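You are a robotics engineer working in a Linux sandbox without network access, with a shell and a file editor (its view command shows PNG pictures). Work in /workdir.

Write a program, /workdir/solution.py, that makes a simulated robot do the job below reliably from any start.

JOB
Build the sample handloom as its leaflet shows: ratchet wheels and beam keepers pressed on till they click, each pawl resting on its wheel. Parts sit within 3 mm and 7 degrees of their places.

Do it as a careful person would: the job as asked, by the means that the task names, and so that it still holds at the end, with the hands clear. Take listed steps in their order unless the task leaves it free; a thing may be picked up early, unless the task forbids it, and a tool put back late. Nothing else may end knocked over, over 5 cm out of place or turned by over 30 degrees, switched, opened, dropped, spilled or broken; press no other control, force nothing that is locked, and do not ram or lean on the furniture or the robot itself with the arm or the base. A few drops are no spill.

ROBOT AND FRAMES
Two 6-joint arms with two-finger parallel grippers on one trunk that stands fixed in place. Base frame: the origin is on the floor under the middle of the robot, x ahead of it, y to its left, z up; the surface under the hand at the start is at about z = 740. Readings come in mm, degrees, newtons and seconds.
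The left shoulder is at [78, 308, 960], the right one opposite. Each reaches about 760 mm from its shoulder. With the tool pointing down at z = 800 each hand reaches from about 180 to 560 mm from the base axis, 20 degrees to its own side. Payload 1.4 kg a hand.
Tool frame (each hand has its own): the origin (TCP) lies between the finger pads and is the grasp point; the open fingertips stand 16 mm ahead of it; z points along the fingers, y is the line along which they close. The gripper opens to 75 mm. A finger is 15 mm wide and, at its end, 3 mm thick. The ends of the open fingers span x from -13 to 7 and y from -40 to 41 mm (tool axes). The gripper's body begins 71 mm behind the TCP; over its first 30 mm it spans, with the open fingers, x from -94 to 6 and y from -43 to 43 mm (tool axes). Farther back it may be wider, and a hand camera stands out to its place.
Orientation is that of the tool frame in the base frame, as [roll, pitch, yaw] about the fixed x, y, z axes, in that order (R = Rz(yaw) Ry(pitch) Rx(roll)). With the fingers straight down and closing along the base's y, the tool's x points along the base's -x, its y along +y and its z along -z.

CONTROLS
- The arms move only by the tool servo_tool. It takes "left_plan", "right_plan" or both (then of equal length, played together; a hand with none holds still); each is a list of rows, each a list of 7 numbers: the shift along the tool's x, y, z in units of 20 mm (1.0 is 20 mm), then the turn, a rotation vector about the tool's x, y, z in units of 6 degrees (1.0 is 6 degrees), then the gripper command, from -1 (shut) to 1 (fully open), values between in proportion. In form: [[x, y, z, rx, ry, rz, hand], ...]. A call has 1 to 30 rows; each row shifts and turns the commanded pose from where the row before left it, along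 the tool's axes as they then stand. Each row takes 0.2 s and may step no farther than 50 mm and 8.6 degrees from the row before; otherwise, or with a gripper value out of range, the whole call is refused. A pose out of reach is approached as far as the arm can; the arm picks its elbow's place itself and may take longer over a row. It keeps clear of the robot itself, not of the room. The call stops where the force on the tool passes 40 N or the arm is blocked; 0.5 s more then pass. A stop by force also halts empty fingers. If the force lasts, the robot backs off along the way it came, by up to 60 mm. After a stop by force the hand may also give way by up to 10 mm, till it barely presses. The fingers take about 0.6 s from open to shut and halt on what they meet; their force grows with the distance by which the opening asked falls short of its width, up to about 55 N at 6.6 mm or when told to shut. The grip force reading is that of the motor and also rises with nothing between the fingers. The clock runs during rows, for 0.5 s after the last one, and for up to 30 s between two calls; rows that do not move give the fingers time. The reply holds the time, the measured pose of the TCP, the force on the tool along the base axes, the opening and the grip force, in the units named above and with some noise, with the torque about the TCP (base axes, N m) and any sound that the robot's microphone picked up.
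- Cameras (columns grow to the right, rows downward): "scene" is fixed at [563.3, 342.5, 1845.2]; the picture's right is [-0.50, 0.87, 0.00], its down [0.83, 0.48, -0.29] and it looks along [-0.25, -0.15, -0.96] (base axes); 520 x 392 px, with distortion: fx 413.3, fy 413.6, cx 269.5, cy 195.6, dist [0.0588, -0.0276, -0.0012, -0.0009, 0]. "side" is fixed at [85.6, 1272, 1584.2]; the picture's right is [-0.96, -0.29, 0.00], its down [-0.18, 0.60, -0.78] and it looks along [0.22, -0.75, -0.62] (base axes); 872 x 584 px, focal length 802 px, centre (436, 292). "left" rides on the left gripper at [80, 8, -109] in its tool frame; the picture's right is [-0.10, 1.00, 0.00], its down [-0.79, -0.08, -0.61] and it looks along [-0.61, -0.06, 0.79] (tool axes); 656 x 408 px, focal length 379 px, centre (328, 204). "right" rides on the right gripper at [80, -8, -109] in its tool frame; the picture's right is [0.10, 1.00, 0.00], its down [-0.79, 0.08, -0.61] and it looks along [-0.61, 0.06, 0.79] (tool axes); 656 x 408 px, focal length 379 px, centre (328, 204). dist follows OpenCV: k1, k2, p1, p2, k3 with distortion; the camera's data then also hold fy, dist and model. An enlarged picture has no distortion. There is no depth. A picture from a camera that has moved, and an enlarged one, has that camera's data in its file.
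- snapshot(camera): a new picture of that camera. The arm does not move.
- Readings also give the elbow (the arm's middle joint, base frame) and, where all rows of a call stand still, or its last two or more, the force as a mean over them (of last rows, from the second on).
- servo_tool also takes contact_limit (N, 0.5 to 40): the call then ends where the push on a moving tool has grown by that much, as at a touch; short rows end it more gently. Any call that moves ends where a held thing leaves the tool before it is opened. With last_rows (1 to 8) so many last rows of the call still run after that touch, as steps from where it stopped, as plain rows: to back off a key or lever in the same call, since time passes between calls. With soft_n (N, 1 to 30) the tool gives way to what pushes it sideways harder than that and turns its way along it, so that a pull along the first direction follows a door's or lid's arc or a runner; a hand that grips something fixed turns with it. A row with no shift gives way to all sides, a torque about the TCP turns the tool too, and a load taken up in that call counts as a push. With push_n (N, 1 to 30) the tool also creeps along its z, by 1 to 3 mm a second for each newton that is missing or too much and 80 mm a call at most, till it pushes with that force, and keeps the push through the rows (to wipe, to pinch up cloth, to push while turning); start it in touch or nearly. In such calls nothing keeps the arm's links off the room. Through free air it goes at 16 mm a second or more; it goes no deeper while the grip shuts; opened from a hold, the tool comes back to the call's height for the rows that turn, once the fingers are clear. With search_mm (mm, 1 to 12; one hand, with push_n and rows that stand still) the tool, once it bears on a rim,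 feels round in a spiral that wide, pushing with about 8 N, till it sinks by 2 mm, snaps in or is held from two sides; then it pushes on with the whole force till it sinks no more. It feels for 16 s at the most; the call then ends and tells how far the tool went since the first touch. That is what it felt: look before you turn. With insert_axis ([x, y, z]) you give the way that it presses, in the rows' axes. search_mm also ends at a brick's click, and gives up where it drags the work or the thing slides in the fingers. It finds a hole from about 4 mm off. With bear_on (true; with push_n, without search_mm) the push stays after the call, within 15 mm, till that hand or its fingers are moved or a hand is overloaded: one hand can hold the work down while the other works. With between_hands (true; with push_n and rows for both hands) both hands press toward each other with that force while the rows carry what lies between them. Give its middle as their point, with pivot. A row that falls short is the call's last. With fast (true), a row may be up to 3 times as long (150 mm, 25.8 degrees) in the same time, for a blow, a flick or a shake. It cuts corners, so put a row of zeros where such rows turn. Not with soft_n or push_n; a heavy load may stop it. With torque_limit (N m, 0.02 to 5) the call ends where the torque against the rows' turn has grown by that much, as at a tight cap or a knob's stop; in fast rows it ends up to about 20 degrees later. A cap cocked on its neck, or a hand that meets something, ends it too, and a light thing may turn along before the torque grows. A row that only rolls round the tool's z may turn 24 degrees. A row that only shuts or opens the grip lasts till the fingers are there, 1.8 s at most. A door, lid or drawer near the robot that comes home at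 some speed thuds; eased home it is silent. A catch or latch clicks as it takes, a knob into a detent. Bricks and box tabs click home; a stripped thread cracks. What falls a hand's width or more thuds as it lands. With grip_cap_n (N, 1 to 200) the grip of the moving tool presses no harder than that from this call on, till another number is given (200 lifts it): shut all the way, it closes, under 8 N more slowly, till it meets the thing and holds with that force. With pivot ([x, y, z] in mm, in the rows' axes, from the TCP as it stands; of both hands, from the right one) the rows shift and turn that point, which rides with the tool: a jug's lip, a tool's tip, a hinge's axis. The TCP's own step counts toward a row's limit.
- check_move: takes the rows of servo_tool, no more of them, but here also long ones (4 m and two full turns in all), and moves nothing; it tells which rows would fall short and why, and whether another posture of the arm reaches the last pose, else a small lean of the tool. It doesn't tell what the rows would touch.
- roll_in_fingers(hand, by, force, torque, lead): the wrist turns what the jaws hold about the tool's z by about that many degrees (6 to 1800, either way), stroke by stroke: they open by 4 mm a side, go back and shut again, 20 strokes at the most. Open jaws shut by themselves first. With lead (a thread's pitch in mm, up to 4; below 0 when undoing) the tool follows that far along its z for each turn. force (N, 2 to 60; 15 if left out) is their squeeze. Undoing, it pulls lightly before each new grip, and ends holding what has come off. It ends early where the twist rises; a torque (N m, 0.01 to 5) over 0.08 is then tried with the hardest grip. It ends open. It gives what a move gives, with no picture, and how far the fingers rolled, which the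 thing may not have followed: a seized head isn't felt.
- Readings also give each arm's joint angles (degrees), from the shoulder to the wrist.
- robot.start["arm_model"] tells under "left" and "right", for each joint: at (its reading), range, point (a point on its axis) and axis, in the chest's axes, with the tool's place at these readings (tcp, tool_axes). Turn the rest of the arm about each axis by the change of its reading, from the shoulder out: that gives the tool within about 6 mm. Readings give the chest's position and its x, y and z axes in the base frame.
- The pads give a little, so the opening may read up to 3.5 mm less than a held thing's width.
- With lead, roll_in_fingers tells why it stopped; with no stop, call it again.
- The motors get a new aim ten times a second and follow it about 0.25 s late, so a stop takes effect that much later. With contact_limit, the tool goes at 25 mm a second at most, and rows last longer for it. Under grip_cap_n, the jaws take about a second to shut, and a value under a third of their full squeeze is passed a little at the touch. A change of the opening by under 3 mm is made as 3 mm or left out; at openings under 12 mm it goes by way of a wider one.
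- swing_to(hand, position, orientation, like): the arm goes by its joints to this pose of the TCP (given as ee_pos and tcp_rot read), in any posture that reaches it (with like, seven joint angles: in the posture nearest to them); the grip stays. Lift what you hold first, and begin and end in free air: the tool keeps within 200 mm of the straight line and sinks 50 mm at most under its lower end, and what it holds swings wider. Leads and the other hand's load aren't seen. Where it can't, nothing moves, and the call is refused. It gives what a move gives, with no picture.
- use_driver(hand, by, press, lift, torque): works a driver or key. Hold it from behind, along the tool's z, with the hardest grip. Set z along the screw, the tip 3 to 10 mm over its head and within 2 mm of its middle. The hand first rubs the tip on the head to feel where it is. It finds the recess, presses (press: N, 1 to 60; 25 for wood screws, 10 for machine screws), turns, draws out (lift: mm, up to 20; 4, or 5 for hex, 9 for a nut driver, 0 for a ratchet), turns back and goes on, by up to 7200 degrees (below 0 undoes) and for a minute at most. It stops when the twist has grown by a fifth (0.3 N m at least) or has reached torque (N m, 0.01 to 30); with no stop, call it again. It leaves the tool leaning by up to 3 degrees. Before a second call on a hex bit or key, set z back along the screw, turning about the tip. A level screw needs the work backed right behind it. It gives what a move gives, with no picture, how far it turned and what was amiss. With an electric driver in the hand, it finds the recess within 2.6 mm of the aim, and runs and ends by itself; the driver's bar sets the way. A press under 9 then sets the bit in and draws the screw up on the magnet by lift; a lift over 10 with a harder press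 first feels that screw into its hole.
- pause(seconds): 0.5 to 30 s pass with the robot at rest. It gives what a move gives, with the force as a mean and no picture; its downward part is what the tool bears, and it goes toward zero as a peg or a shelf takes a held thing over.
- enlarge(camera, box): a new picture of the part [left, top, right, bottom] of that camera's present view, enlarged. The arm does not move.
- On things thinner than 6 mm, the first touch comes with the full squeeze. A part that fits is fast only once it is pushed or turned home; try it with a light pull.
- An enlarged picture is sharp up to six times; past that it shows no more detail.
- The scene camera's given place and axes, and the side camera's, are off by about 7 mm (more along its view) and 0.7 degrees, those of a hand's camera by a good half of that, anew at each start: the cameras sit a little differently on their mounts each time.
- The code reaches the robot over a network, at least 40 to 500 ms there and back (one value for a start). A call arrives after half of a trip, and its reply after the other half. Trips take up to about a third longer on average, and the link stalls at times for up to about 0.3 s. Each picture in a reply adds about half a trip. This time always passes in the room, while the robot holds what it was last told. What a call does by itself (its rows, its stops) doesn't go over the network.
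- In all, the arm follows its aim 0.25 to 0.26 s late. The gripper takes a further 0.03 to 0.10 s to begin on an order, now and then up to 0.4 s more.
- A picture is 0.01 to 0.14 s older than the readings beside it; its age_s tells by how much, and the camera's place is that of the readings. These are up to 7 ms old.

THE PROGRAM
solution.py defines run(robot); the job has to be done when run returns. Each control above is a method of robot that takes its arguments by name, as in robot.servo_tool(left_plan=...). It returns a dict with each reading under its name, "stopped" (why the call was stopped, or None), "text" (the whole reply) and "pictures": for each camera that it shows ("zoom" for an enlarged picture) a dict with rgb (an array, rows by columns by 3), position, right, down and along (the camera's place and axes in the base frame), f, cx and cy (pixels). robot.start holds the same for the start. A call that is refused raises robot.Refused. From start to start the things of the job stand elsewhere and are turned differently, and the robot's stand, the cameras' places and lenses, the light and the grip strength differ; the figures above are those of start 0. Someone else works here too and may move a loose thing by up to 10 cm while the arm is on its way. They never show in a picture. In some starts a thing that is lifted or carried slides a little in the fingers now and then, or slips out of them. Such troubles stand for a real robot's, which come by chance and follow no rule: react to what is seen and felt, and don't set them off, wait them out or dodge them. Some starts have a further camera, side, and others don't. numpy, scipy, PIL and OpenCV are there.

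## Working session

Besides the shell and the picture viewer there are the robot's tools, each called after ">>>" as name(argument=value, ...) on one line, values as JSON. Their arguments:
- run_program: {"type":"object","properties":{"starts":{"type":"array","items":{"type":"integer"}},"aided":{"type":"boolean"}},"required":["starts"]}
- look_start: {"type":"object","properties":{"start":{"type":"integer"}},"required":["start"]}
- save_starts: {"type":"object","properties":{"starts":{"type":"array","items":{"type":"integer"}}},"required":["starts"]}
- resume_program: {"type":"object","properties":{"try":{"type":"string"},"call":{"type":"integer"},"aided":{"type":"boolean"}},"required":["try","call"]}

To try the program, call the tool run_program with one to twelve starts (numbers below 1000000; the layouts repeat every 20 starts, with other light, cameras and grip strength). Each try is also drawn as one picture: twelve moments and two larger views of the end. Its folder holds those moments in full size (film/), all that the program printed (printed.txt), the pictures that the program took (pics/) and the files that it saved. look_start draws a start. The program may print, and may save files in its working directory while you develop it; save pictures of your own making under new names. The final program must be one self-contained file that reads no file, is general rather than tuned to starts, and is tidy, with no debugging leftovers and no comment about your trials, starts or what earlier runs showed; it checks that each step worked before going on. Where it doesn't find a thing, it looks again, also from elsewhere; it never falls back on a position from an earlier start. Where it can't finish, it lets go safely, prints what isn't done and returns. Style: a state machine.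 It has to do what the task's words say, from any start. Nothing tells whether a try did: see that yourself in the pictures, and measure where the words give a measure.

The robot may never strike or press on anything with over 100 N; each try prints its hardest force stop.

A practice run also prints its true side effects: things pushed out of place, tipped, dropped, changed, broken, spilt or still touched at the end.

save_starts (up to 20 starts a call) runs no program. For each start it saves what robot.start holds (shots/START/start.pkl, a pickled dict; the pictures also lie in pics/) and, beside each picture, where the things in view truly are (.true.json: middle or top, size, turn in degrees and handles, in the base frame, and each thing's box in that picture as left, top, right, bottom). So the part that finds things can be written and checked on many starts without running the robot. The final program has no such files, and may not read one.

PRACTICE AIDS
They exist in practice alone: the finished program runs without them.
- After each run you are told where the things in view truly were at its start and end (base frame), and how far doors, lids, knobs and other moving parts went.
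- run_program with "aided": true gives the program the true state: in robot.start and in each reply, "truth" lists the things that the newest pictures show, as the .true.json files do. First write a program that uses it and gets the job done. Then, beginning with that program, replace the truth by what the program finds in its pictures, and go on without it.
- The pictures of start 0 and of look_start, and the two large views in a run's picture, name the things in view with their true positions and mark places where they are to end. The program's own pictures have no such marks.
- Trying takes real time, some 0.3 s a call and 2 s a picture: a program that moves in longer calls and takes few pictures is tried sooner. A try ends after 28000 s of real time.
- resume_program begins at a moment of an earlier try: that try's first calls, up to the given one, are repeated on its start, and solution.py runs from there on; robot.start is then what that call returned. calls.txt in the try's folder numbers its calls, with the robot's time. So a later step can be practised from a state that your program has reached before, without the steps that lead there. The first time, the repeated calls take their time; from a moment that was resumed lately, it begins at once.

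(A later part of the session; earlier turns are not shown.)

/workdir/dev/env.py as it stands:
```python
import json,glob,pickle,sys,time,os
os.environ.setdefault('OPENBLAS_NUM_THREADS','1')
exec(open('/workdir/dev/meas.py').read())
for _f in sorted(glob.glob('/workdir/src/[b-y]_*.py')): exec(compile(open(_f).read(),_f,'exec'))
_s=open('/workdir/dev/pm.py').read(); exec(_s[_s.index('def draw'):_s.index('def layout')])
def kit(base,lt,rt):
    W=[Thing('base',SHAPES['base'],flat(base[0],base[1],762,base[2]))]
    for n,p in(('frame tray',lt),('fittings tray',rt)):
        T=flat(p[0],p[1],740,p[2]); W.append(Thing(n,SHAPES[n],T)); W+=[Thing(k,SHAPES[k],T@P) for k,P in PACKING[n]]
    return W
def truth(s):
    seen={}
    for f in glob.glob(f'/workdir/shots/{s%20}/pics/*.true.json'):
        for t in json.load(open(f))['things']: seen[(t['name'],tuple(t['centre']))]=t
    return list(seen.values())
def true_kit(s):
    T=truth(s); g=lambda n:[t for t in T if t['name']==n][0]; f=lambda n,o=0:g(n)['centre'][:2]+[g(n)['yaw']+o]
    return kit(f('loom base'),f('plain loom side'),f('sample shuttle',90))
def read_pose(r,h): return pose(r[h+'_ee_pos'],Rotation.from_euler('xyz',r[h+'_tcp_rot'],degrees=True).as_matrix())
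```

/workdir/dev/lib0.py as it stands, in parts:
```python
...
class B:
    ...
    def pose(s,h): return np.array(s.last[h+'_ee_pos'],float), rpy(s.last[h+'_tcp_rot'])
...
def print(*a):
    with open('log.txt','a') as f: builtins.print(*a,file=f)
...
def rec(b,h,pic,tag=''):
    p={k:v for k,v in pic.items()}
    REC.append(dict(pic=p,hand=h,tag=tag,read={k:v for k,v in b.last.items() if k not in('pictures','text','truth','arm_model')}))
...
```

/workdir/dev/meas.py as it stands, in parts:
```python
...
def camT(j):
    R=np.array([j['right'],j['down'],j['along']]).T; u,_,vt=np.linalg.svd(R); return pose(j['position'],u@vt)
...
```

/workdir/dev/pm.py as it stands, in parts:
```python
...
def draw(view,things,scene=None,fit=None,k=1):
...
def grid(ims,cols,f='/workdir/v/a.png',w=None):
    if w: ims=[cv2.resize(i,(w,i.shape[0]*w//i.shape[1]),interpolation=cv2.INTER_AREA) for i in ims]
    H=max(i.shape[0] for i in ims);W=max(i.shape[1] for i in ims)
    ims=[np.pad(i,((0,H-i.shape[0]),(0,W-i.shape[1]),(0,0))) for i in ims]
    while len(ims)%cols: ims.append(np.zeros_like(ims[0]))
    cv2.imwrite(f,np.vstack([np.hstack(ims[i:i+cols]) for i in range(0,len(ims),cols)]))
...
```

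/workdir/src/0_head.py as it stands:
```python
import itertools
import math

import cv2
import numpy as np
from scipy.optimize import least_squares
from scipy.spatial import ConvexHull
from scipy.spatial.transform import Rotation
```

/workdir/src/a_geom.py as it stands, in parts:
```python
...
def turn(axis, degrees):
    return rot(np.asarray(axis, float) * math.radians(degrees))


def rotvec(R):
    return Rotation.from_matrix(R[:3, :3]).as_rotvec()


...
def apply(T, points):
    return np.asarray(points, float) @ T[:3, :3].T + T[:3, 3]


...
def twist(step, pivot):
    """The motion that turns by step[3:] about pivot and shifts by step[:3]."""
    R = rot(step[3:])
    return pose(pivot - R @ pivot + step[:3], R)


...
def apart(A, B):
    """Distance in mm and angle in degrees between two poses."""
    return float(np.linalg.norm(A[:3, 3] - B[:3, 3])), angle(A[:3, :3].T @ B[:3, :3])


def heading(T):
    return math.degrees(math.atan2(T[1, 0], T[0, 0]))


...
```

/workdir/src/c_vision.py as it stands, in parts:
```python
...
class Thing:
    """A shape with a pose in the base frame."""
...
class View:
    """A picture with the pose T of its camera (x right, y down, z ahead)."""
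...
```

View /workdir/start0/pics/000_scene.png

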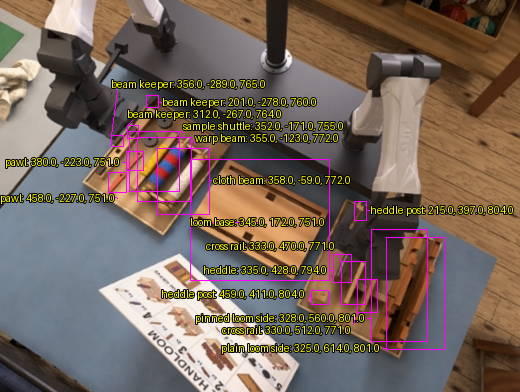

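View /workdir/start0/pics/000_side.png

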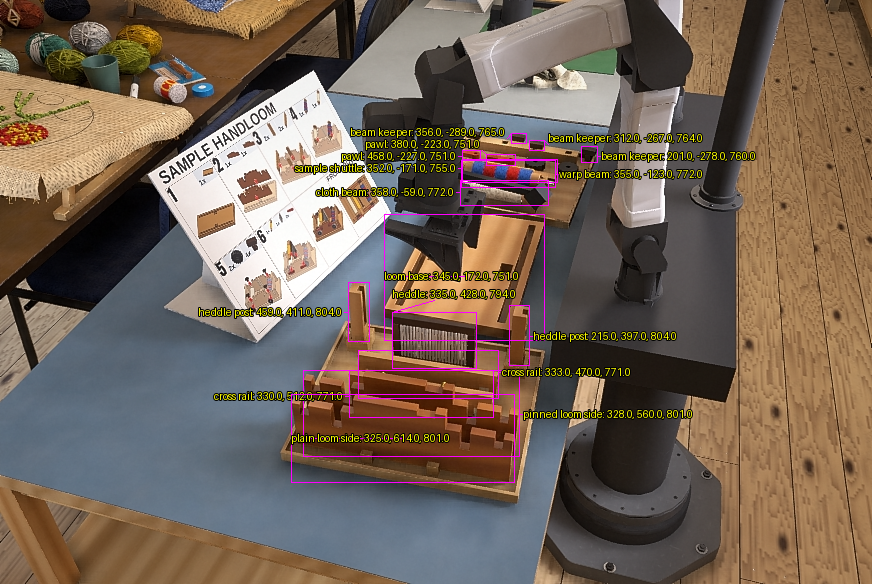

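```bash
cd /workdir; ls runs/004_start1/pics | head -80; cat dev/meas.py; sed -n '/def draw/,/def layout/p' dev/pm.py; python3 dev/arm1.py
```

```text
000_left.json
000_left.png
000_right.json
000_right.png
000_scene.json
000_scene.png
000_side.json
000_side.png
003_left.json
003_left.png
004_zoom.json
004_zoom.png
005_zoom.json
005_zoom.png
006_zoom.json
006_zoom.png
007_zoom.json
007_zoom.png
008_zoom.json
008_zoom.png
009_zoom.json
009_zoom.png
011_zoom.json
011_zoom.png
016_left.json
016_left.png
017_zoom.json
017_zoom.png
018_zoom.json
018_zoom.png
019_zoom.json
019_zoom.png
022_left.json
022_left.png
023_zoom.json
023_zoom.png
025_zoom.json
025_zoom.png
026_zoom.json
026_zoom.png
029_left.json
029_left.png
030_zoom.json
030_zoom.png
031_zoom.json
031_zoom.png
035_left.json
035_left.png
036_zoom.json
036_zoom.png
040_left.json
040_left.png
041_zoom.json
041_zoom.png
044_left.json
044_left.png
045_zoom.json
045_zoom.png
049_left.json
049_left.png
050_zoom.json
050_zoom.png
055_right.json
055_right.png
056_zoom.json
056_zoom.png
057_zoom.json
057_zoom.png
060_right.json
060_right.png
061_zoom.json
061_zoom.png
065_right.json
065_right.png
066_zoom.json
066_zoom.png
070_right.json
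070_right.png
071_zoom.json
071_zoom.png
import json,glob,pickle,sys
exec(open('/workdir/src/0_head.py').read()); exec(open('/workdir/src/a_geom.py').read())
np.set_printoptions(precision=2,suppress=True,linewidth=170)
def loadpic(run,n):
    f=glob.glob('/workdir/runs/%s*/pics/%03d_*.png'%(run,n))[0] if not isinstance(n,str) else n
    j=json.load(open(f[:-4]+'.json')); j['rgb']=cv2.imread(f)[:,:,::-1].copy(); return j
def camT(j):
    R=np.array([j['right'],j['down'],j['along']]).T; u,_,vt=np.linalg.svd(R); return pose(j['position'],u@vt)
def K(j): return np.array([[j['f'],0,j['cx']-0.5],[0,j['f'],j['cy']-0.5],[0,0,1]])
def pnp(j,obj,img):
    ok,r,t=cv2.solvePnP(np.array(obj,float),np.array(img,float),K(j),None,flags=cv2.SOLVEPNP_SQPNP)
    r,t=cv2.solvePnPRefineLM(np.array(obj,float),np.array(img,float),K(j),None,r,t)
    return pose(t.ravel(),rot(r.ravel()))
def rect(j,Tco,org,u,v,w,h,s=4,grid=10):
    org,u,v=map(np.array,(org,u,v))
    A=K(j)@np.column_stack([Tco[:3,:3]@u/s,Tco[:3,:3]@v/s,apply(Tco,org)])
    im=cv2.warpPerspective(j['rgb'][:,:,::-1],A,(int(w*s),int(h*s)),flags=cv2.INTER_CUBIC|cv2.WARP_INVERSE_MAP)
    o=im.copy()
    for x in range(0,int(w)+1,grid):
        cv2.line(o,(x*s,0),(x*s,int(h*s)),(0,255,0),1); cv2.putText(im,'%d'%(org@u+x),(x*s,10),0,0.33,(255,255,255),1) if x%(2*grid)==0 else 0
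    for y in range(0,int(h)+1,grid):
        cv2.line(o,(0,y*s),(int(w*s),y*s),(0,255,0),1); cv2.putText(im,'%d'%(org@v+y),(0,y*s),0,0.33,(255,255,255),1)
    return cv2.addWeighted(im,.75,o,.25,0)
def draw(view,things,scene=None,fit=None,k=1):
    im=np.ascontiguousarray(view.rgb[:,:,::-1].astype(np.uint8)); im=cv2.resize(im,None,fx=k,fy=k,interpolation=cv2.INTER_CUBIC)
    if fit is None: ms=[Marks(view,t,scene or things,2000) for t in things]
    else: ms=[m for m in fit.marks if m.view is view]
    for m in ms:
        for i,p in enumerate(m.pixels):
            ok=fit is None or m.trust[i]>.55
            cv2.circle(im,tuple(int(round(c*16)) for c in (p+.5)*k-.5),12,(0,255,0) if ok else (0,0,255),-1,cv2.LINE_AA,4)
    return im
def grid(ims,cols,f='/workdir/v/a.png',w=None):
    if w: ims=[cv2.resize(i,(w,i.shape[0]*w//i.shape[1]),interpolation=cv2.INTER_AREA) for i in ims]
    H=max(i.shape[0] for i in ims);W=max(i.shape[1] for i in ims)
    ims=[np.pad(i,((0,H-i.shape[0]),(0,W-i.shape[1]),(0,0))) for i in ims]
    while len(ims)%cols: ims.append(np.zeros_like(ims[0]))
    cv2.imwrite(f,np.vstack([np.hstack(ims[i:i+cols]) for i in range(0,len(ims),cols)]))
def layout(M,base,lt,rt):
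[('base', array([345.21, 172.44]), -88.94), ('frame tray', array([324.95, 614.28]), 3.34), ('fittings tray', array([ 351.79, -171.75]), -2.91)]
l arm 0.49 world dp [ 0.69 -5.17 -4.27] tool rot [ 0.6  -4.37  1.5 ] q [ 24.  16.  93.  80. 100. -50.]
l arm 0.78 world dp [ 2.72 -4.82  2.87] tool rot [ 1.08 -3.1   2.45] q [ 10. -11. 125.  58.  83. -29.]
l arm 0.83 world dp [ 1.16 -1.62  3.3 ] tool rot [3.67 0.44 2.16] q [ 14.  11. 102.  75.  89.  40.]
l arm 0.68 world dp [-2.23  2.11  3.2 ] tool rot [3.29 2.03 2.66] q [  3.   8. 108.  69.  77.  71.]
l arm 0.85 world dp [-5.84 -0.93  2.37] tool rot [1.78 2.87 1.41] q [ 32.  -3. 111.  67. 105.  88.]
l back 0.84 world dp [-5.51 -1.16  2.38] tool rot [1.7  2.87 1.36] q [ 32.  -2. 110.  67. 106.  87.]
l back 0.81 world dp [-6.51 -1.64  2.39] tool rot [1.86 2.86 1.58] q [ 32.  -4. 112.  67. 106.  88.]
l back 0.83 world dp [-5.85 -1.19  2.71] tool rot [1.82 2.85 1.5 ] q [ 32.  -4. 112.  66. 105.  87.]
l back 0.82 world dp [-6.19 -1.83  2.38] tool rot [1.79 2.92 1.59] q [ 33.  -3. 111.  67. 106.  88.]
l back 0.82 world dp [-5.87 -1.38  2.54] tool rot [1.76 2.87 1.45] q [ 33.  -3. 111.  67. 105.  88.]
l back 0.82 world dp [-5.5  -0.93  2.36] tool rot [1.76 2.9  1.37] q [ 33.  -3. 111.  68. 106.  88.]
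l arm 0.81 world dp [ 1.38 -3.17  0.33] tool rot [ 3.26 -1.36  1.97] q [ 13.   0. 103.  81.  90.  16.]
l arm 0.72 world dp [ 1.85 -6.92 -1.24] tool rot [ 1.03 -3.33  1.89] q [ 26.  11.  99.  77.  87. -35.]
l arm 0.77 world dp [ -4.24 -10.37   1.47] tool rot [ 0.64 -2.91  1.66] q [ 45. -15. 121.  63.  94. -44.]
l arm 0.77 world dp [-0.78 -9.46  0.32] tool rot [-0.01 -3.25  2.2 ] q [ 28.   4. 106.  71.  85. -51.]
l arm 0.85 world dp [ 1.88 -0.8   0.49] tool rot [ 3.65 -0.36  2.47] q [18. 16. 92. 79. 80. 32.]
l arm 0.84 world dp [ 7.4  -2.11  3.57] tool rot [-2.13 -2.99  3.19] q [-13.  25.  85.  82.  62. -83.]
l arm 0.81 world dp [-3.4  -9.34 -0.83] tool rot [-2.25 -2.62  1.59] q [ 25.  -3.  99.  78.  96. -98.]
l arm 0.79 world dp [ 2.81 -1.57 -1.02] tool rot [ 2.27 -2.9   2.13] q [  7.  20.  93.  72.  86. -11.]
l arm 0.75 world dp [-3.11 -3.53  3.59] tool rot [2.12 2.11 2.19] q [23. 26. 81. 75. 83. 84.]
l arm 0.80 world dp [-6.84 -1.99  0.26] tool rot [0.89 3.34 1.23] q [ 52.  19.  91.  73. 113.  98.]
l back 0.78 world dp [-6.56 -1.42 -0.16] tool rot [0.82 3.36 1.14] q [ 52.  20.  92.  73. 113.  98.]
l back 0.78 world dp [-7.48 -2.52  0.28] tool rot [0.89 3.33 1.3 ] q [ 52.  19.  92.  73. 113.  98.]
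l back 0.79 world dp [-6.22 -1.29 -0.42] tool rot [0.86 3.32 1.06] q [ 52.  19.  92.  73. 113.  98.]
l back 0.78 world dp [-7.52 -2.16 -0.09] tool rot [0.88 3.32 1.28] q [ 52.  20.  92.  73. 113.  98.]
l back 0.78 world dp [-7.52 -2.18  0.09] tool rot [0.89 3.3  1.35] q [ 52.  19.  92.  73. 113.  98.]
l back 0.78 world dp [-6.88 -2.02  0.03] tool rot [0.92 3.35 1.21] q [ 52.  20.  92.  73. 113.  98.]
l arm 0.80 world dp [ 2.54 -3.22  0.12] tool rot [ 3.13 -1.23  2.12] q [26. 17. 88. 76. 90.  7.]
l arm 0.78 world dp [ 2.49 -7.83  0.93] tool rot [ 0.45 -3.34  2.39] q [ 19.   2. 100.  80.  81. -45.]
l arm 0.65 world dp [-2.06 -8.96 -3.32] tool rot [-0.7  -3.94  1.88] q [ 17.   2. 107.  76.  92. -52.]
l arm 0.76 world dp [ 2.09 -5.46 -0.4 ] tool rot [ 2.38 -2.4   1.94] q [29. 11. 96. 78. 85. -6.]
l arm 0.72 world dp [ 1.19 -6.07  1.69] tool rot [ 2.35 -2.14  1.89] q [ 24.  -4. 110.  63.  97. -13.]
l arm 0.76 world dp [ 2.59 -3.14  1.17] tool rot [ 2.11 -2.78  2.34] q [  8.  -2. 100.  81.  82. -12.]
l arm 0.82 world dp [ 4.21 -2.79 10.03] tool rot [-2.1  -2.44  3.03] q [-19. -24. 127.  65.  62. -87.]
l arm 0.72 world dp [ 2.98 -3.84  0.33] tool rot [ 1.66 -3.14  2.06] q [  9.  -3. 111.  72.  84. -22.]
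l arm 0.76 world dp [-6.61 -0.92  0.2 ] tool rot [0.83 3.06 1.08] q [ 49.  12. 101.  65. 113.  95.]
l arm 0.58 world dp [-7.1  -8.69  3.23] tool rot [1.89 1.87 2.31] q [ 24.   5. 109.  62.  77. 100.]
l arm 0.80 world dp [ 1.36 -1.03  0.07] tool rot [ 3.66 -0.04  2.1 ] q [13. 18. 95. 77. 86. 40.]
r arm 0.83 world dp [-5.32  9.7   5.9 ] tool rot [ 1.69 -2.87 -4.18] q [ 60.  16.  85.  60.  91. -10.]
r arm 0.88 world dp [-6.34  8.9   2.95] tool rot [ 1.04 -3.13 -5.38] q [52. 11. 94. 52. 74.  5.]
r arm 0.90 world dp [-4.34  6.9   4.26] tool rot [ 1.49 -2.99 -5.3 ] q [45. 17. 96. 43. 74. -5.]
r arm 0.91 world dp [-7.04  9.23  8.29] tool rot [ 1.56 -3.02 -4.  ] q [ 61.  -4. 117.  35.  97. -10.]
r arm 0.92 world dp [-2.38  8.63  2.93] tool rot [ 2.23 -2.66 -5.19] q [ 46.  16.  90.  62.  76. -20.]
r back 0.92 world dp [-1.58  7.97  2.65] tool rot [ 2.3  -2.67 -5.1 ] q [ 46.  16.  90.  62.  75. -20.]
r back 0.90 world dp [-2.59  8.37  2.71] tool rot [ 2.24 -2.71 -5.2 ] q [ 47.  16.  90.  62.  76. -20.]
r back 0.91 world dp [-2.13  8.41  2.4 ] tool rot [ 2.26 -2.68 -5.2 ] q [ 46.  17.  90.  62.  76. -20.]
r back 0.92 world dp [-1.34  7.82  2.66] tool rot [ 2.29 -2.67 -5.06] q [ 47.  16.  90.  62.  75. -20.]
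r back 0.91 world dp [-2.07  8.29  2.7 ] tool rot [ 2.24 -2.68 -5.16] q [ 46.  16.  90.  62.  76. -20.]
r back 0.92 world dp [-2.11  8.13  2.68] tool rot [ 2.21 -2.63 -5.21] q [ 46.  16.  90.  62.  76. -20.]
r arm 0.85 world dp [0.34 5.84 4.61] tool rot [ 3.58 -1.35 -4.24] q [ 51.  40.  51.  78.  86. -58.]
r arm 0.85 world dp [-1.43  9.53  2.22] tool rot [ 2.67 -2.12 -5.03] q [ 52.  45.  51.  71.  76. -29.]
r arm 0.84 world dp [0.66 6.75 3.88] tool rot [ 3.26 -1.55 -5.61] q [ 36.  13.  94.  59.  67. -46.]
r arm 0.79 world dp [-7.62  8.21  2.18] tool rot [-0.94 -3.03 -4.53] q [55. 32. 65. 67. 86. 37.]
r arm 0.87 world dp [-8.14  8.82  1.15] tool rot [-0.51 -3.12 -4.37] q [59. 41. 61. 63. 88. 30.]
r arm 0.88 world dp [-1.81 11.92  2.86] tool rot [ 2.91 -1.48 -5.26] q [ 54.  38.  56.  72.  73. -40.]
r arm 0.89 world dp [-2.12 12.8   5.84] tool rot [ 3.41 -1.41 -4.79] q [ 52.  10.  88.  69.  84. -52.]
r arm 0.92 world dp [-1.94  6.73  1.5 ] tool rot [ 2.4  -2.37 -5.67] q [ 39.  29.  74.  66.  67. -23.]
r arm 0.82 world dp [-7.7  11.5   2.67] tool rot [ 1.2  -2.95 -4.43] q [67. 41. 43. 78. 90. -2.]
r arm 0.85 world dp [-6.76 10.61  7.02] tool rot [ 2.23 -2.5  -4.23] q [ 61.  27.  86.  38.  97. -24.]
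r back 0.85 world dp [-4.82  9.54  6.9 ] tool rot [ 2.32 -2.39 -4.1 ] q [ 61.  27.  86.  38.  97. -24.]
r back 0.85 world dp [-6.07 10.15  7.32] tool rot [ 2.28 -2.48 -4.15] q [ 61.  25.  87.  39.  97. -24.]
r back 0.85 world dp [-6.41 10.59  7.03] tool rot [ 2.23 -2.49 -4.22] q [ 62.  27.  85.  39.  97. -23.]
r back 0.85 world dp [-5.04  9.76  7.35] tool rot [ 2.27 -2.46 -4.05] q [ 62.  26.  86.  39.  97. -24.]
r back 0.86 world dp [-4.93 10.    7.55] tool rot [ 2.3  -2.4  -4.03] q [ 62.  26.  85.  40.  97. -24.]
r back 0.87 world dp [-5.13  9.75  6.94] tool rot [ 2.34 -2.45 -4.04] q [ 62.  26.  86.  39.  97. -24.]
r arm 0.88 world dp [-1.58 10.65  4.99] tool rot [ 3.34 -1.65 -4.49] q [ 50.  29.  72.  67.  87. -45.]
r arm 0.89 world dp [-3.19  7.66  2.89] tool rot [ 2.13 -2.7  -5.23] q [ 44.  35.  63.  67.  75. -16.]
r arm 0.81 world dp [-12.23  15.2    4.21] tool rot [-2.73  0.15 -3.41] q [ 59.  46.  46.  79. 102. 101.]
r arm 0.88 world dp [-5.97  9.91  4.57] tool rot [ 1.7  -2.8  -4.59] q [61. 23. 84. 47. 86. -5.]
r arm 0.89 world dp [1.34 5.89 2.9 ] tool rot [ 3.11 -1.29 -6.04] q [ 31.   9. 103.  55.  59. -49.]
r arm 0.89 world dp [1.65 7.49 3.86] tool rot [ 3.6  -0.69 -5.67] q [ 31.  20.  80.  70.  68. -64.]
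r arm 0.82 world dp [-6.64  8.77  2.58] tool rot [-0.08 -3.26 -4.43] q [55. 27. 76. 61. 87. 22.]
r arm 0.86 world dp [-5.91 12.38  5.75] tool rot [ 1.88 -2.48 -4.22] q [ 66.  22.  75.  63.  90. -16.]
r arm 0.84 world dp [-9.39 11.38  3.62] tool rot [ 0.86 -3.07 -3.96] q [ 64.  38.  55.  66. 100.   5.]
r arm 0.88 world dp [-3.9  10.09  3.  ] tool rot [ 2.13 -2.38 -5.18] q [ 57.  38.  65.  56.  76. -18.]
r arm 0.86 world dp [-2.63 11.16  4.67] tool rot [ 2.56 -2.18 -4.44] q [ 59.  30.  63.  68.  86. -30.]
```

```bash
cd /workdir; cat > dev/arm2.py <<'EOF'
exec(open('dev/env.py').read())
D=pickle.load(open('dev/arm0.pkl','rb'))
SH={'left':np.array([60.,300,960]),'right':np.array([60.,-300,960])}
DOWN=np.diag([-1.,1,-1])
def joints(h,read):
    q=np.delete(read[h+'_joint angles'],2).astype(float)
    return np.array([-q[0],q[1],q[2],q[3],q[4]-90,q[5]]) if h=='left' else np.array([q[0],q[1],q[2],q[3],90-q[4],-q[5]])
def chain(h,a):
    F=[]
    T=pose(SH[h],turn(Z,a[0])); F.append((T[:3,3],Z))
    T=T@pose((20,0,0),turn(Y,a[1])); F.append((T[:3,3],T[:3,1]))
    T=T@pose((0,0,264),turn(Y,a[2])); F.append((T[:3,3],T[:3,1]))
    T=T@pose((-60,0,245),turn(Y,a[3]-180)); F.append((T[:3,3],T[:3,1]))
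    T=T@pose((0,0,-74),turn(X,a[4])); F.append((T[:3,3],T[:3,0]))
    T=T@pose((0,0,0),turn(Z,a[5])); F.append((T[:3,3],T[:3,2]))
    return T@pose((0,0,0),DOWN)@pose((44,0,166.3)),F
def ik(h,T):
    p,R=T[:3,3],T[:3,:3]
    W=p-R@[44,0,166.3]-SH[h]
    a1=np.degrees(np.arctan2(W[1],W[0]))
    t,a5,a6=Rotation.from_matrix(turn(Z,-a1)@R@DOWN).as_euler('YXZ',degrees=True)
    j=np.array([np.hypot(W[0],W[1])-20,0,W[2]])+turn(Y,t)@[0,0,74]
    d=np.hypot(j[0],j[2]); l1,l2=264,np.hypot(245,60)
    c=(d*d-l1*l1-l2*l2)/(2*l1*l2)
    e=np.degrees(np.arccos(c)); q3=e+np.degrees(np.arctan2(60,245))
    q2=np.degrees(np.arctan2(j[0],j[2])-np.arctan2(l2*np.sin(np.radians(e)),l1+l2*np.cos(np.radians(e))))
    return np.array([a1,q2,q3,t+180-q2-q3,a5,a6])
for h in('left','right'):
    d=[x for x in D if x['h']==h and x['sup']>0.7]
    A=[ik(h,read_pose(x['read'],h)) for x in d]
    print('ik vs read',np.abs([a-joints(h,x['read']) for a,x in zip(A,d)]).max(0), 'fk',max(apart(chain(h,a)[0],read_pose(x['read'],h)) for a,x in zip(A,d)))
    M0=[inv(read_pose(x['read'],h))@x['cam0'] for x in d]; print('mount spread',np.std([m[:3,3] for m in M0],0),M0[0][:3,3])
    def torque(a):
        T,F=chain(h,a); out=[]
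        ms=[(F[2][0]*.5+F[1][0]*.5,1.),(F[3][0]*.5+F[2][0]*.5,1.),(F[4][0],.6),(apply(T,[-20,0,-100]),.8)]
        for k,(p,ax) in enumerate(F):
            out.append(sum(np.cross(c-p,[0,0,-m*9.8])@ax for c,m in ms[[0,0,1,2,3,3][k]:])/1000)
        return np.array(out)
    TQ=[torque(a) for a in A]
    for model in ('off','off+base','off+base+sag','off+base+sag+gain','off+sag+gain','off+sag'):
        def res(x,full=False):
            out=[]
            for a,tq,y,m in zip(A,TQ,d,M0):
                aa=a+x[:6]+(x[18:24]*tq if 'sag' in model else 0)+(x[24:30]*np.radians(a-A[0]) if 'gain' in model else 0)
                C=chain(h,aa)[0]@m@pose(x[6:9],rot(np.radians(x[9:12])))
                if 'base' in model: C=twist(np.r_[x[12:15],np.radians(x[15:18])],SH[h])@C
                E=y['cam']@inv(C); tcp=read_pose(y['read'],h)[:3,3]
                out.append(np.r_[apply(E,tcp)-tcp,np.degrees(rotvec(E))])
            out=np.array(out)
            if full: return out
            return np.r_[(out/[1,1,1,.2,.2,.2]).ravel(),x/np.r_[[3]*6,[4]*3,[.5]*3,[3]*3,[.5]*3,[1]*6,[1]*6]]
        s=least_squares(res,np.zeros(30),loss='soft_l1'); o=res(s.x,True)
        print(h,model,'rms',o.std(0),'max',np.abs(o).max(0)); print('   off',s.x[:6],'mount',s.x[6:12],'base',s.x[12:18],'sag',s.x[18:24],'gain',s.x[24:])
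EOF
python3 dev/arm2.py
```

```text
ik vs read [0.1  0.1  0.1  0.15 0.09 0.15] fk (3.53347694475484e-13, 0.0)
mount spread [0.4  0.82 0.26] [  79.26    8.42 -108.64]
left off rms [0.81 1.27 2.19 0.17 0.23 0.13] max [2.08 3.68 7.33 0.59 0.57 0.28]
   off [ 0.5  -1.55  3.07 -3.44 -2.99 -2.43] mount [ 1.28  7.05 -4.34  0.09  0.18  0.13] base [0. 0. 0. 0. 0. 0.] sag [0. 0. 0. 0. 0. 0.] gain [0. 0. 0. 0. 0. 0.]
left off+base rms [0.64 1.   0.64 0.14 0.16 0.14] max [1.38 4.51 2.2  0.63 0.36 0.3 ]
   off [ 0.87 -0.34 -0.15 -1.71 -3.32 -2.77] mount [1.68 3.64 1.46 0.11 0.03 0.02] base [-8.36  2.23 -0.59  0.52  0.04  0.02] sag [0. 0. 0. 0. 0. 0.] gain [0. 0. 0. 0. 0. 0.]
left off+base+sag rms [0.53 0.84 0.56 0.11 0.11 0.13] max [1.37 3.75 2.15 0.43 0.3  0.31]
   off [ 0.79 -0.73 -0.52 -1.47 -3.2  -2.67] mount [ 1.86  1.62  2.82  0.26 -0.01 -0.  ] base [-7.32  1.86  1.12  0.33 -0.18  0.02] sag [0.   0.08 0.08 1.01 1.1  0.17] gain [0. 0. 0. 0. 0. 0.]
left off+base+sag+gain rms [0.53 0.86 0.56 0.1  0.11 0.12] max [1.37 3.88 2.15 0.42 0.37 0.26]
   off [ 0.74 -0.43 -0.79 -1.37 -3.14 -2.66] mount [ 1.87  1.76  2.85  0.17 -0.01 -0.  ] base [-7.99  2.14  0.59  0.3  -0.25  0.02] sag [0.   0.07 0.1  0.76 0.63 0.08] gain [-0.2  -0.02  0.05 -0.11 -0.4  -0.02]
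left off+sag+gain rms [0.7  1.22 1.06 0.13 0.2  0.17] max [1.98 3.67 4.61 0.43 0.7  0.42]
   off [ 0.5  -3.03  2.25 -1.95 -2.85 -2.41] mount [ 1.61  3.14 -0.5   0.22  0.03  0.01] base [ 0. -0.  0.  0.  0. -0.] sag [ 0.    0.29 -0.11  1.61  1.43  0.16] gain [ 0.25 -0.64 -0.32 -0.18 -0.11  0.09]
left off+sag rms [0.8  1.33 1.11 0.14 0.2  0.13] max [2.07 4.22 4.9  0.48 0.69 0.31]
   off [ 0.42 -2.85  2.56 -2.17 -2.87 -2.31] mount [ 1.72  3.47 -1.22  0.25  0.04  0.02] base [ 0. -0. -0.  0.  0.  0.] sag [-0.    0.23 -0.12  1.59  1.68  0.09] gain [0. 0. 0. 0. 0. 0.]
ik vs read [0.07 0.09 0.2  0.18 0.11 0.09] fk (3.620283224238675e-13, 0.0)
mount spread [0.32 0.19 0.16] [  80.17   -8.09 -109.46]
right off rms [1.34 1.81 1.53 0.35 0.19 0.11] max [5.13 4.89 3.95 0.63 0.51 0.39]
   off [ 1.54 -0.84  0.62 -2.85 -0.76  2.43] mount [ 4.03 -1.93 -2.72  0.04 -0.4  -1.03] base [0. 0. 0. 0. 0. 0.] sag [0. 0. 0. 0. 0. 0.] gain [0. 0. 0. 0. 0. 0.]
right off+base rms [0.65 1.08 0.47 0.12 0.08 0.1 ] max [1.55 5.99 1.5  0.42 0.21 0.21]
   off [-0.07  0.25 -0.19 -3.41 -0.1   4.15] mount [ 0.34 -0.79 -4.19  0.15 -0.24 -0.33] base [-15.81   2.98   1.9   -0.42  -0.4   -0.  ] sag [0. 0. 0. 0. 0. 0.] gain [0. 0. 0. 0. 0. 0.]
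right off+base+sag rms [0.64 1.12 0.42 0.09 0.08 0.1 ] max [1.55 6.26 1.28 0.4  0.24 0.23]
   off [ 0.01  0.    0.09 -3.43 -0.2   4.09] mount [ 0.32 -1.34 -3.68  0.25 -0.22 -0.29] base [-15.03   3.41   1.32  -0.03  -0.57   0.  ] sag [ 0.    0.04 -0.03  0.26  0.85 -0.25] gain [0. 0. 0. 0. 0. 0.]
right off+base+sag+gain rms [0.64 1.11 0.42 0.09 0.09 0.09] max [1.54 6.24 1.29 0.41 0.21 0.27]
   off [ 0.02 -0.07  0.26 -3.33 -0.19  4.08] mount [ 0.32 -1.38 -3.49  0.2  -0.23 -0.3 ] base [-14.82   3.49   1.15   0.02  -0.61   0.  ] sag [-0.    0.06 -0.06  0.19  0.5   0.03] gain [ 0.01 -0.08 -0.02 -0.1  -0.22  0.06]
right off+sag+gain rms [1.44 1.78 0.66 0.23 0.23 0.12] max [4.8  5.77 1.79 0.59 0.53 0.42]
   off [ 1.74 -3.61  2.73 -2.82 -0.96  2.52] mount [ 2.88 -3.34  0.72  0.16 -0.38 -0.73] base [ 0. -0. -0.  0. -0.  0.] sag [-0.    0.26 -0.35  0.48 -0.47 -0.18] gain [ 0.74 -0.53 -0.08 -0.65  0.19  0.17]
right off+sag rms [1.31 1.94 0.7  0.28 0.19 0.11] max [4.35 5.76 1.95 0.66 0.41 0.37]
   off [ 1.67 -2.63  2.36 -3.23 -0.93  2.49] mount [ 3.12 -2.43 -1.29  0.14 -0.37 -0.74] base [ 0. -0.  0. -0.  0. -0.] sag [ 0.    0.16 -0.27  0.84 -0.13 -1.47] gain [0. 0. 0. 0. 0. 0.]
```

```bash
cd /workdir
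cat > dev/t.py <<'EOF'
exec(open('dev/env.py').read())
for s in range(20):
    W=true_kit(s); b=W[0].T
    far=max(np.hypot(*(apply(b,[0,y,0])[:2]-[60,300])) for y in(-85,85))
    fk=max(np.hypot(*(apply(b,[x,y,0])[:2]-[60,300])) for y in(-85,85) for x in (-85,85))
    print(s,'base',b[:2,3],round(heading(b)),'frame',W[1].T[:2,3],round(heading(W[1].T)),'fit',W[9].T[:2,3],round(heading(W[9].T)),'far side %.0f keeper %.0f  pick plain %.0f'%(far,fk,np.hypot(*(W[1].T[:2,3]-[60,300]))),'R->base %.0f'%np.hypot(*(b[:2,3]-[60,-300])), sorted(set(t['name'] for t in truth(s))-{'loom base','plain loom side','pinned loom side','cross rail','heddle','heddle post','cloth beam','warp beam','sample shuttle','pawl','beam keeper'}))
ims=[pickle.load(open(f'shots/{s}/start.pkl','rb'))['pictures']['scene']['rgb'][:,:,::-1] for s in range(20)]
grid(ims,5,w=400)
EOF
python3 dev/t.py
```

```text
0 base [345. 172.] -89 frame [325. 614.] 3 fit [ 352. -171.] -3 far side 391 keeper 427  pick plain 411 R->base 551 []
1 base [432. 161.] -87 frame [386. 608.] -3 fit [ 375. -185.] 5 far side 476 keeper 511  pick plain 448 R->base 592 []
2 base [451. 114.] -93 frame [423. 559.] 6 fit [ 450. -240.] 0 far side 513 keeper 546  pick plain 446 R->base 569 []
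3 base [343. 245.] -175 frame [345. 713.] -9 fit [360. -66.] -8 far side 322 keeper 398  pick plain 502 R->base 614 []
4 base [420. 212.] -89 frame [397. 653.] -5 fit [ 393. -145.] 2 far side 453 keeper 478  pick plain 488 R->base 626 []
5 base [482. 307.] -89 frame [436. 741.] 2 fit [418. -42.] -2 far side 507 keeper 514  pick plain 580 R->base 739 []
6 base [402. 313.] -90 frame [315. 746.] 3 fit [354. -30.] -4 far side 427 keeper 438  pick plain 514 R->base 702 []
7 base [372. 260.] -90 frame [328. 698.] 3 fit [347. -89.] -4 far side 399 keeper 416  pick plain 480 R->base 641 []
8 base [413. 201.] -174 frame [350. 619.] 1 fit [ 366. -137.] -2 far side 406 keeper 479  pick plain 431 R->base 613 []
9 base [421. 214.] -86 frame [389. 659.] -3 fit [ 421. -133.] 0 far side 453 keeper 481  pick plain 487 R->base 628 []
10 base [343. 262.] -90 frame [368. 697.] 0 fit [346. -81.] -3 far side 370 keeper 388  pick plain 502 R->base 629 []
11 base [536. 208.] -88 frame [453. 665.] 10 fit [ 482. -124.] 0 far side 568 keeper 590  pick plain 536 R->base 696 []
12 base [341. 250.] -178 frame [301. 682.] 4 fit [350. -70.] -3 far side 314 keeper 392  pick plain 452 R->base 618 []
13 base [418. 177.] -88 frame [455. 608.] 1 fit [ 409. -169.] 2 far side 459 keeper 491  pick plain 501 R->base 596 []
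14 base [421. 236.] 166 frame [417. 708.] 2 fit [423. -84.] 5 far side 382 keeper 464  pick plain 542 R->base 646 []
15 base [409. 261.] -93 frame [371. 701.] -1 fit [364. -84.] 4 far side 436 keeper 448  pick plain 507 R->base 661 []
16 base [490. 195.] -12 frame [503. 632.] -6 fit [ 466. -133.] 0 far side 453 keeper 537  pick plain 554 R->base 656 []
17 base [372. 260.] -90 frame [363. 714.] -6 fit [321. -88.] 5 far side 399 keeper 416  pick plain 513 R->base 641 []
18 base [333. 317.] -83 frame [362. 766.] -2 fit [332. -27.] 2 far side 358 keeper 372  pick plain 555 R->base 675 []
19 base [401. 161.] -91 frame [345. 606.] 0 fit [ 308. -192.] -3 far side 449 keeper 481  pick plain 418 R->base 573 []
```

View /workdir/v/a.png

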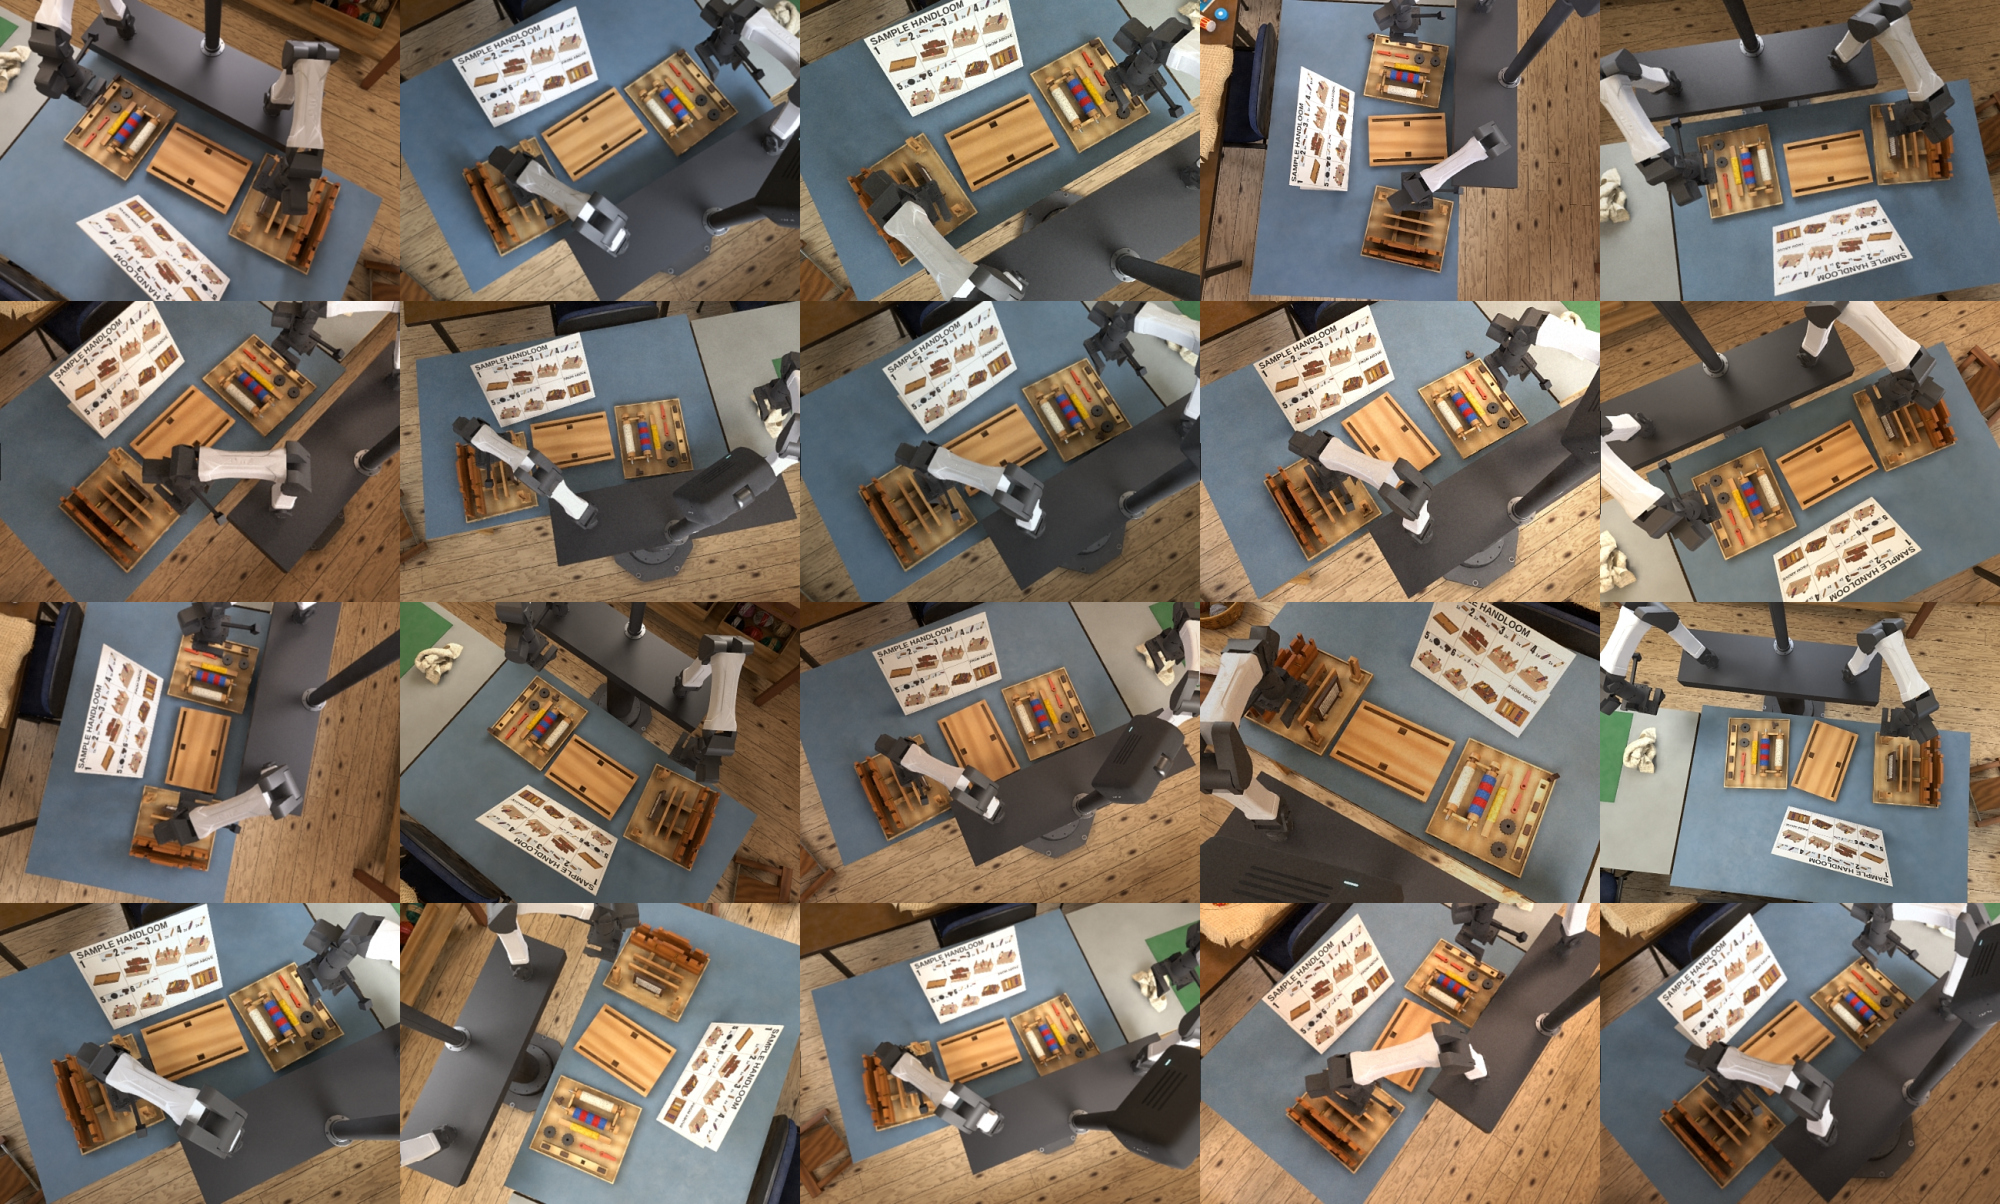

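```bash
cd /workdir; cat > dev/t.py <<'EOF'
exec(open('dev/env.py').read())
R=pickle.load(open('runs/006_start0/rec.pkl','rb')); ims=[]
for r in R:
    if r['tag']!='fingers': continue
    h='left'; v=View(r['pic'],camT(r['pic'])); Tt=read_pose(r['read'],h); o=r['read']['left_opening']; print(o)
    F=[Thing('finger',FINGERS[k],Tt@pose((0,s*o/2,0))) for k,s in enumerate((-1,1))]
    v.rgb=255*(v.rgb/255)**0.6
    ims.append(draw(v,F,k=1.5))
grid(ims,2)
EOF
python3 dev/t.py
```

```text
75.0
38.1
19.0
0.0
```

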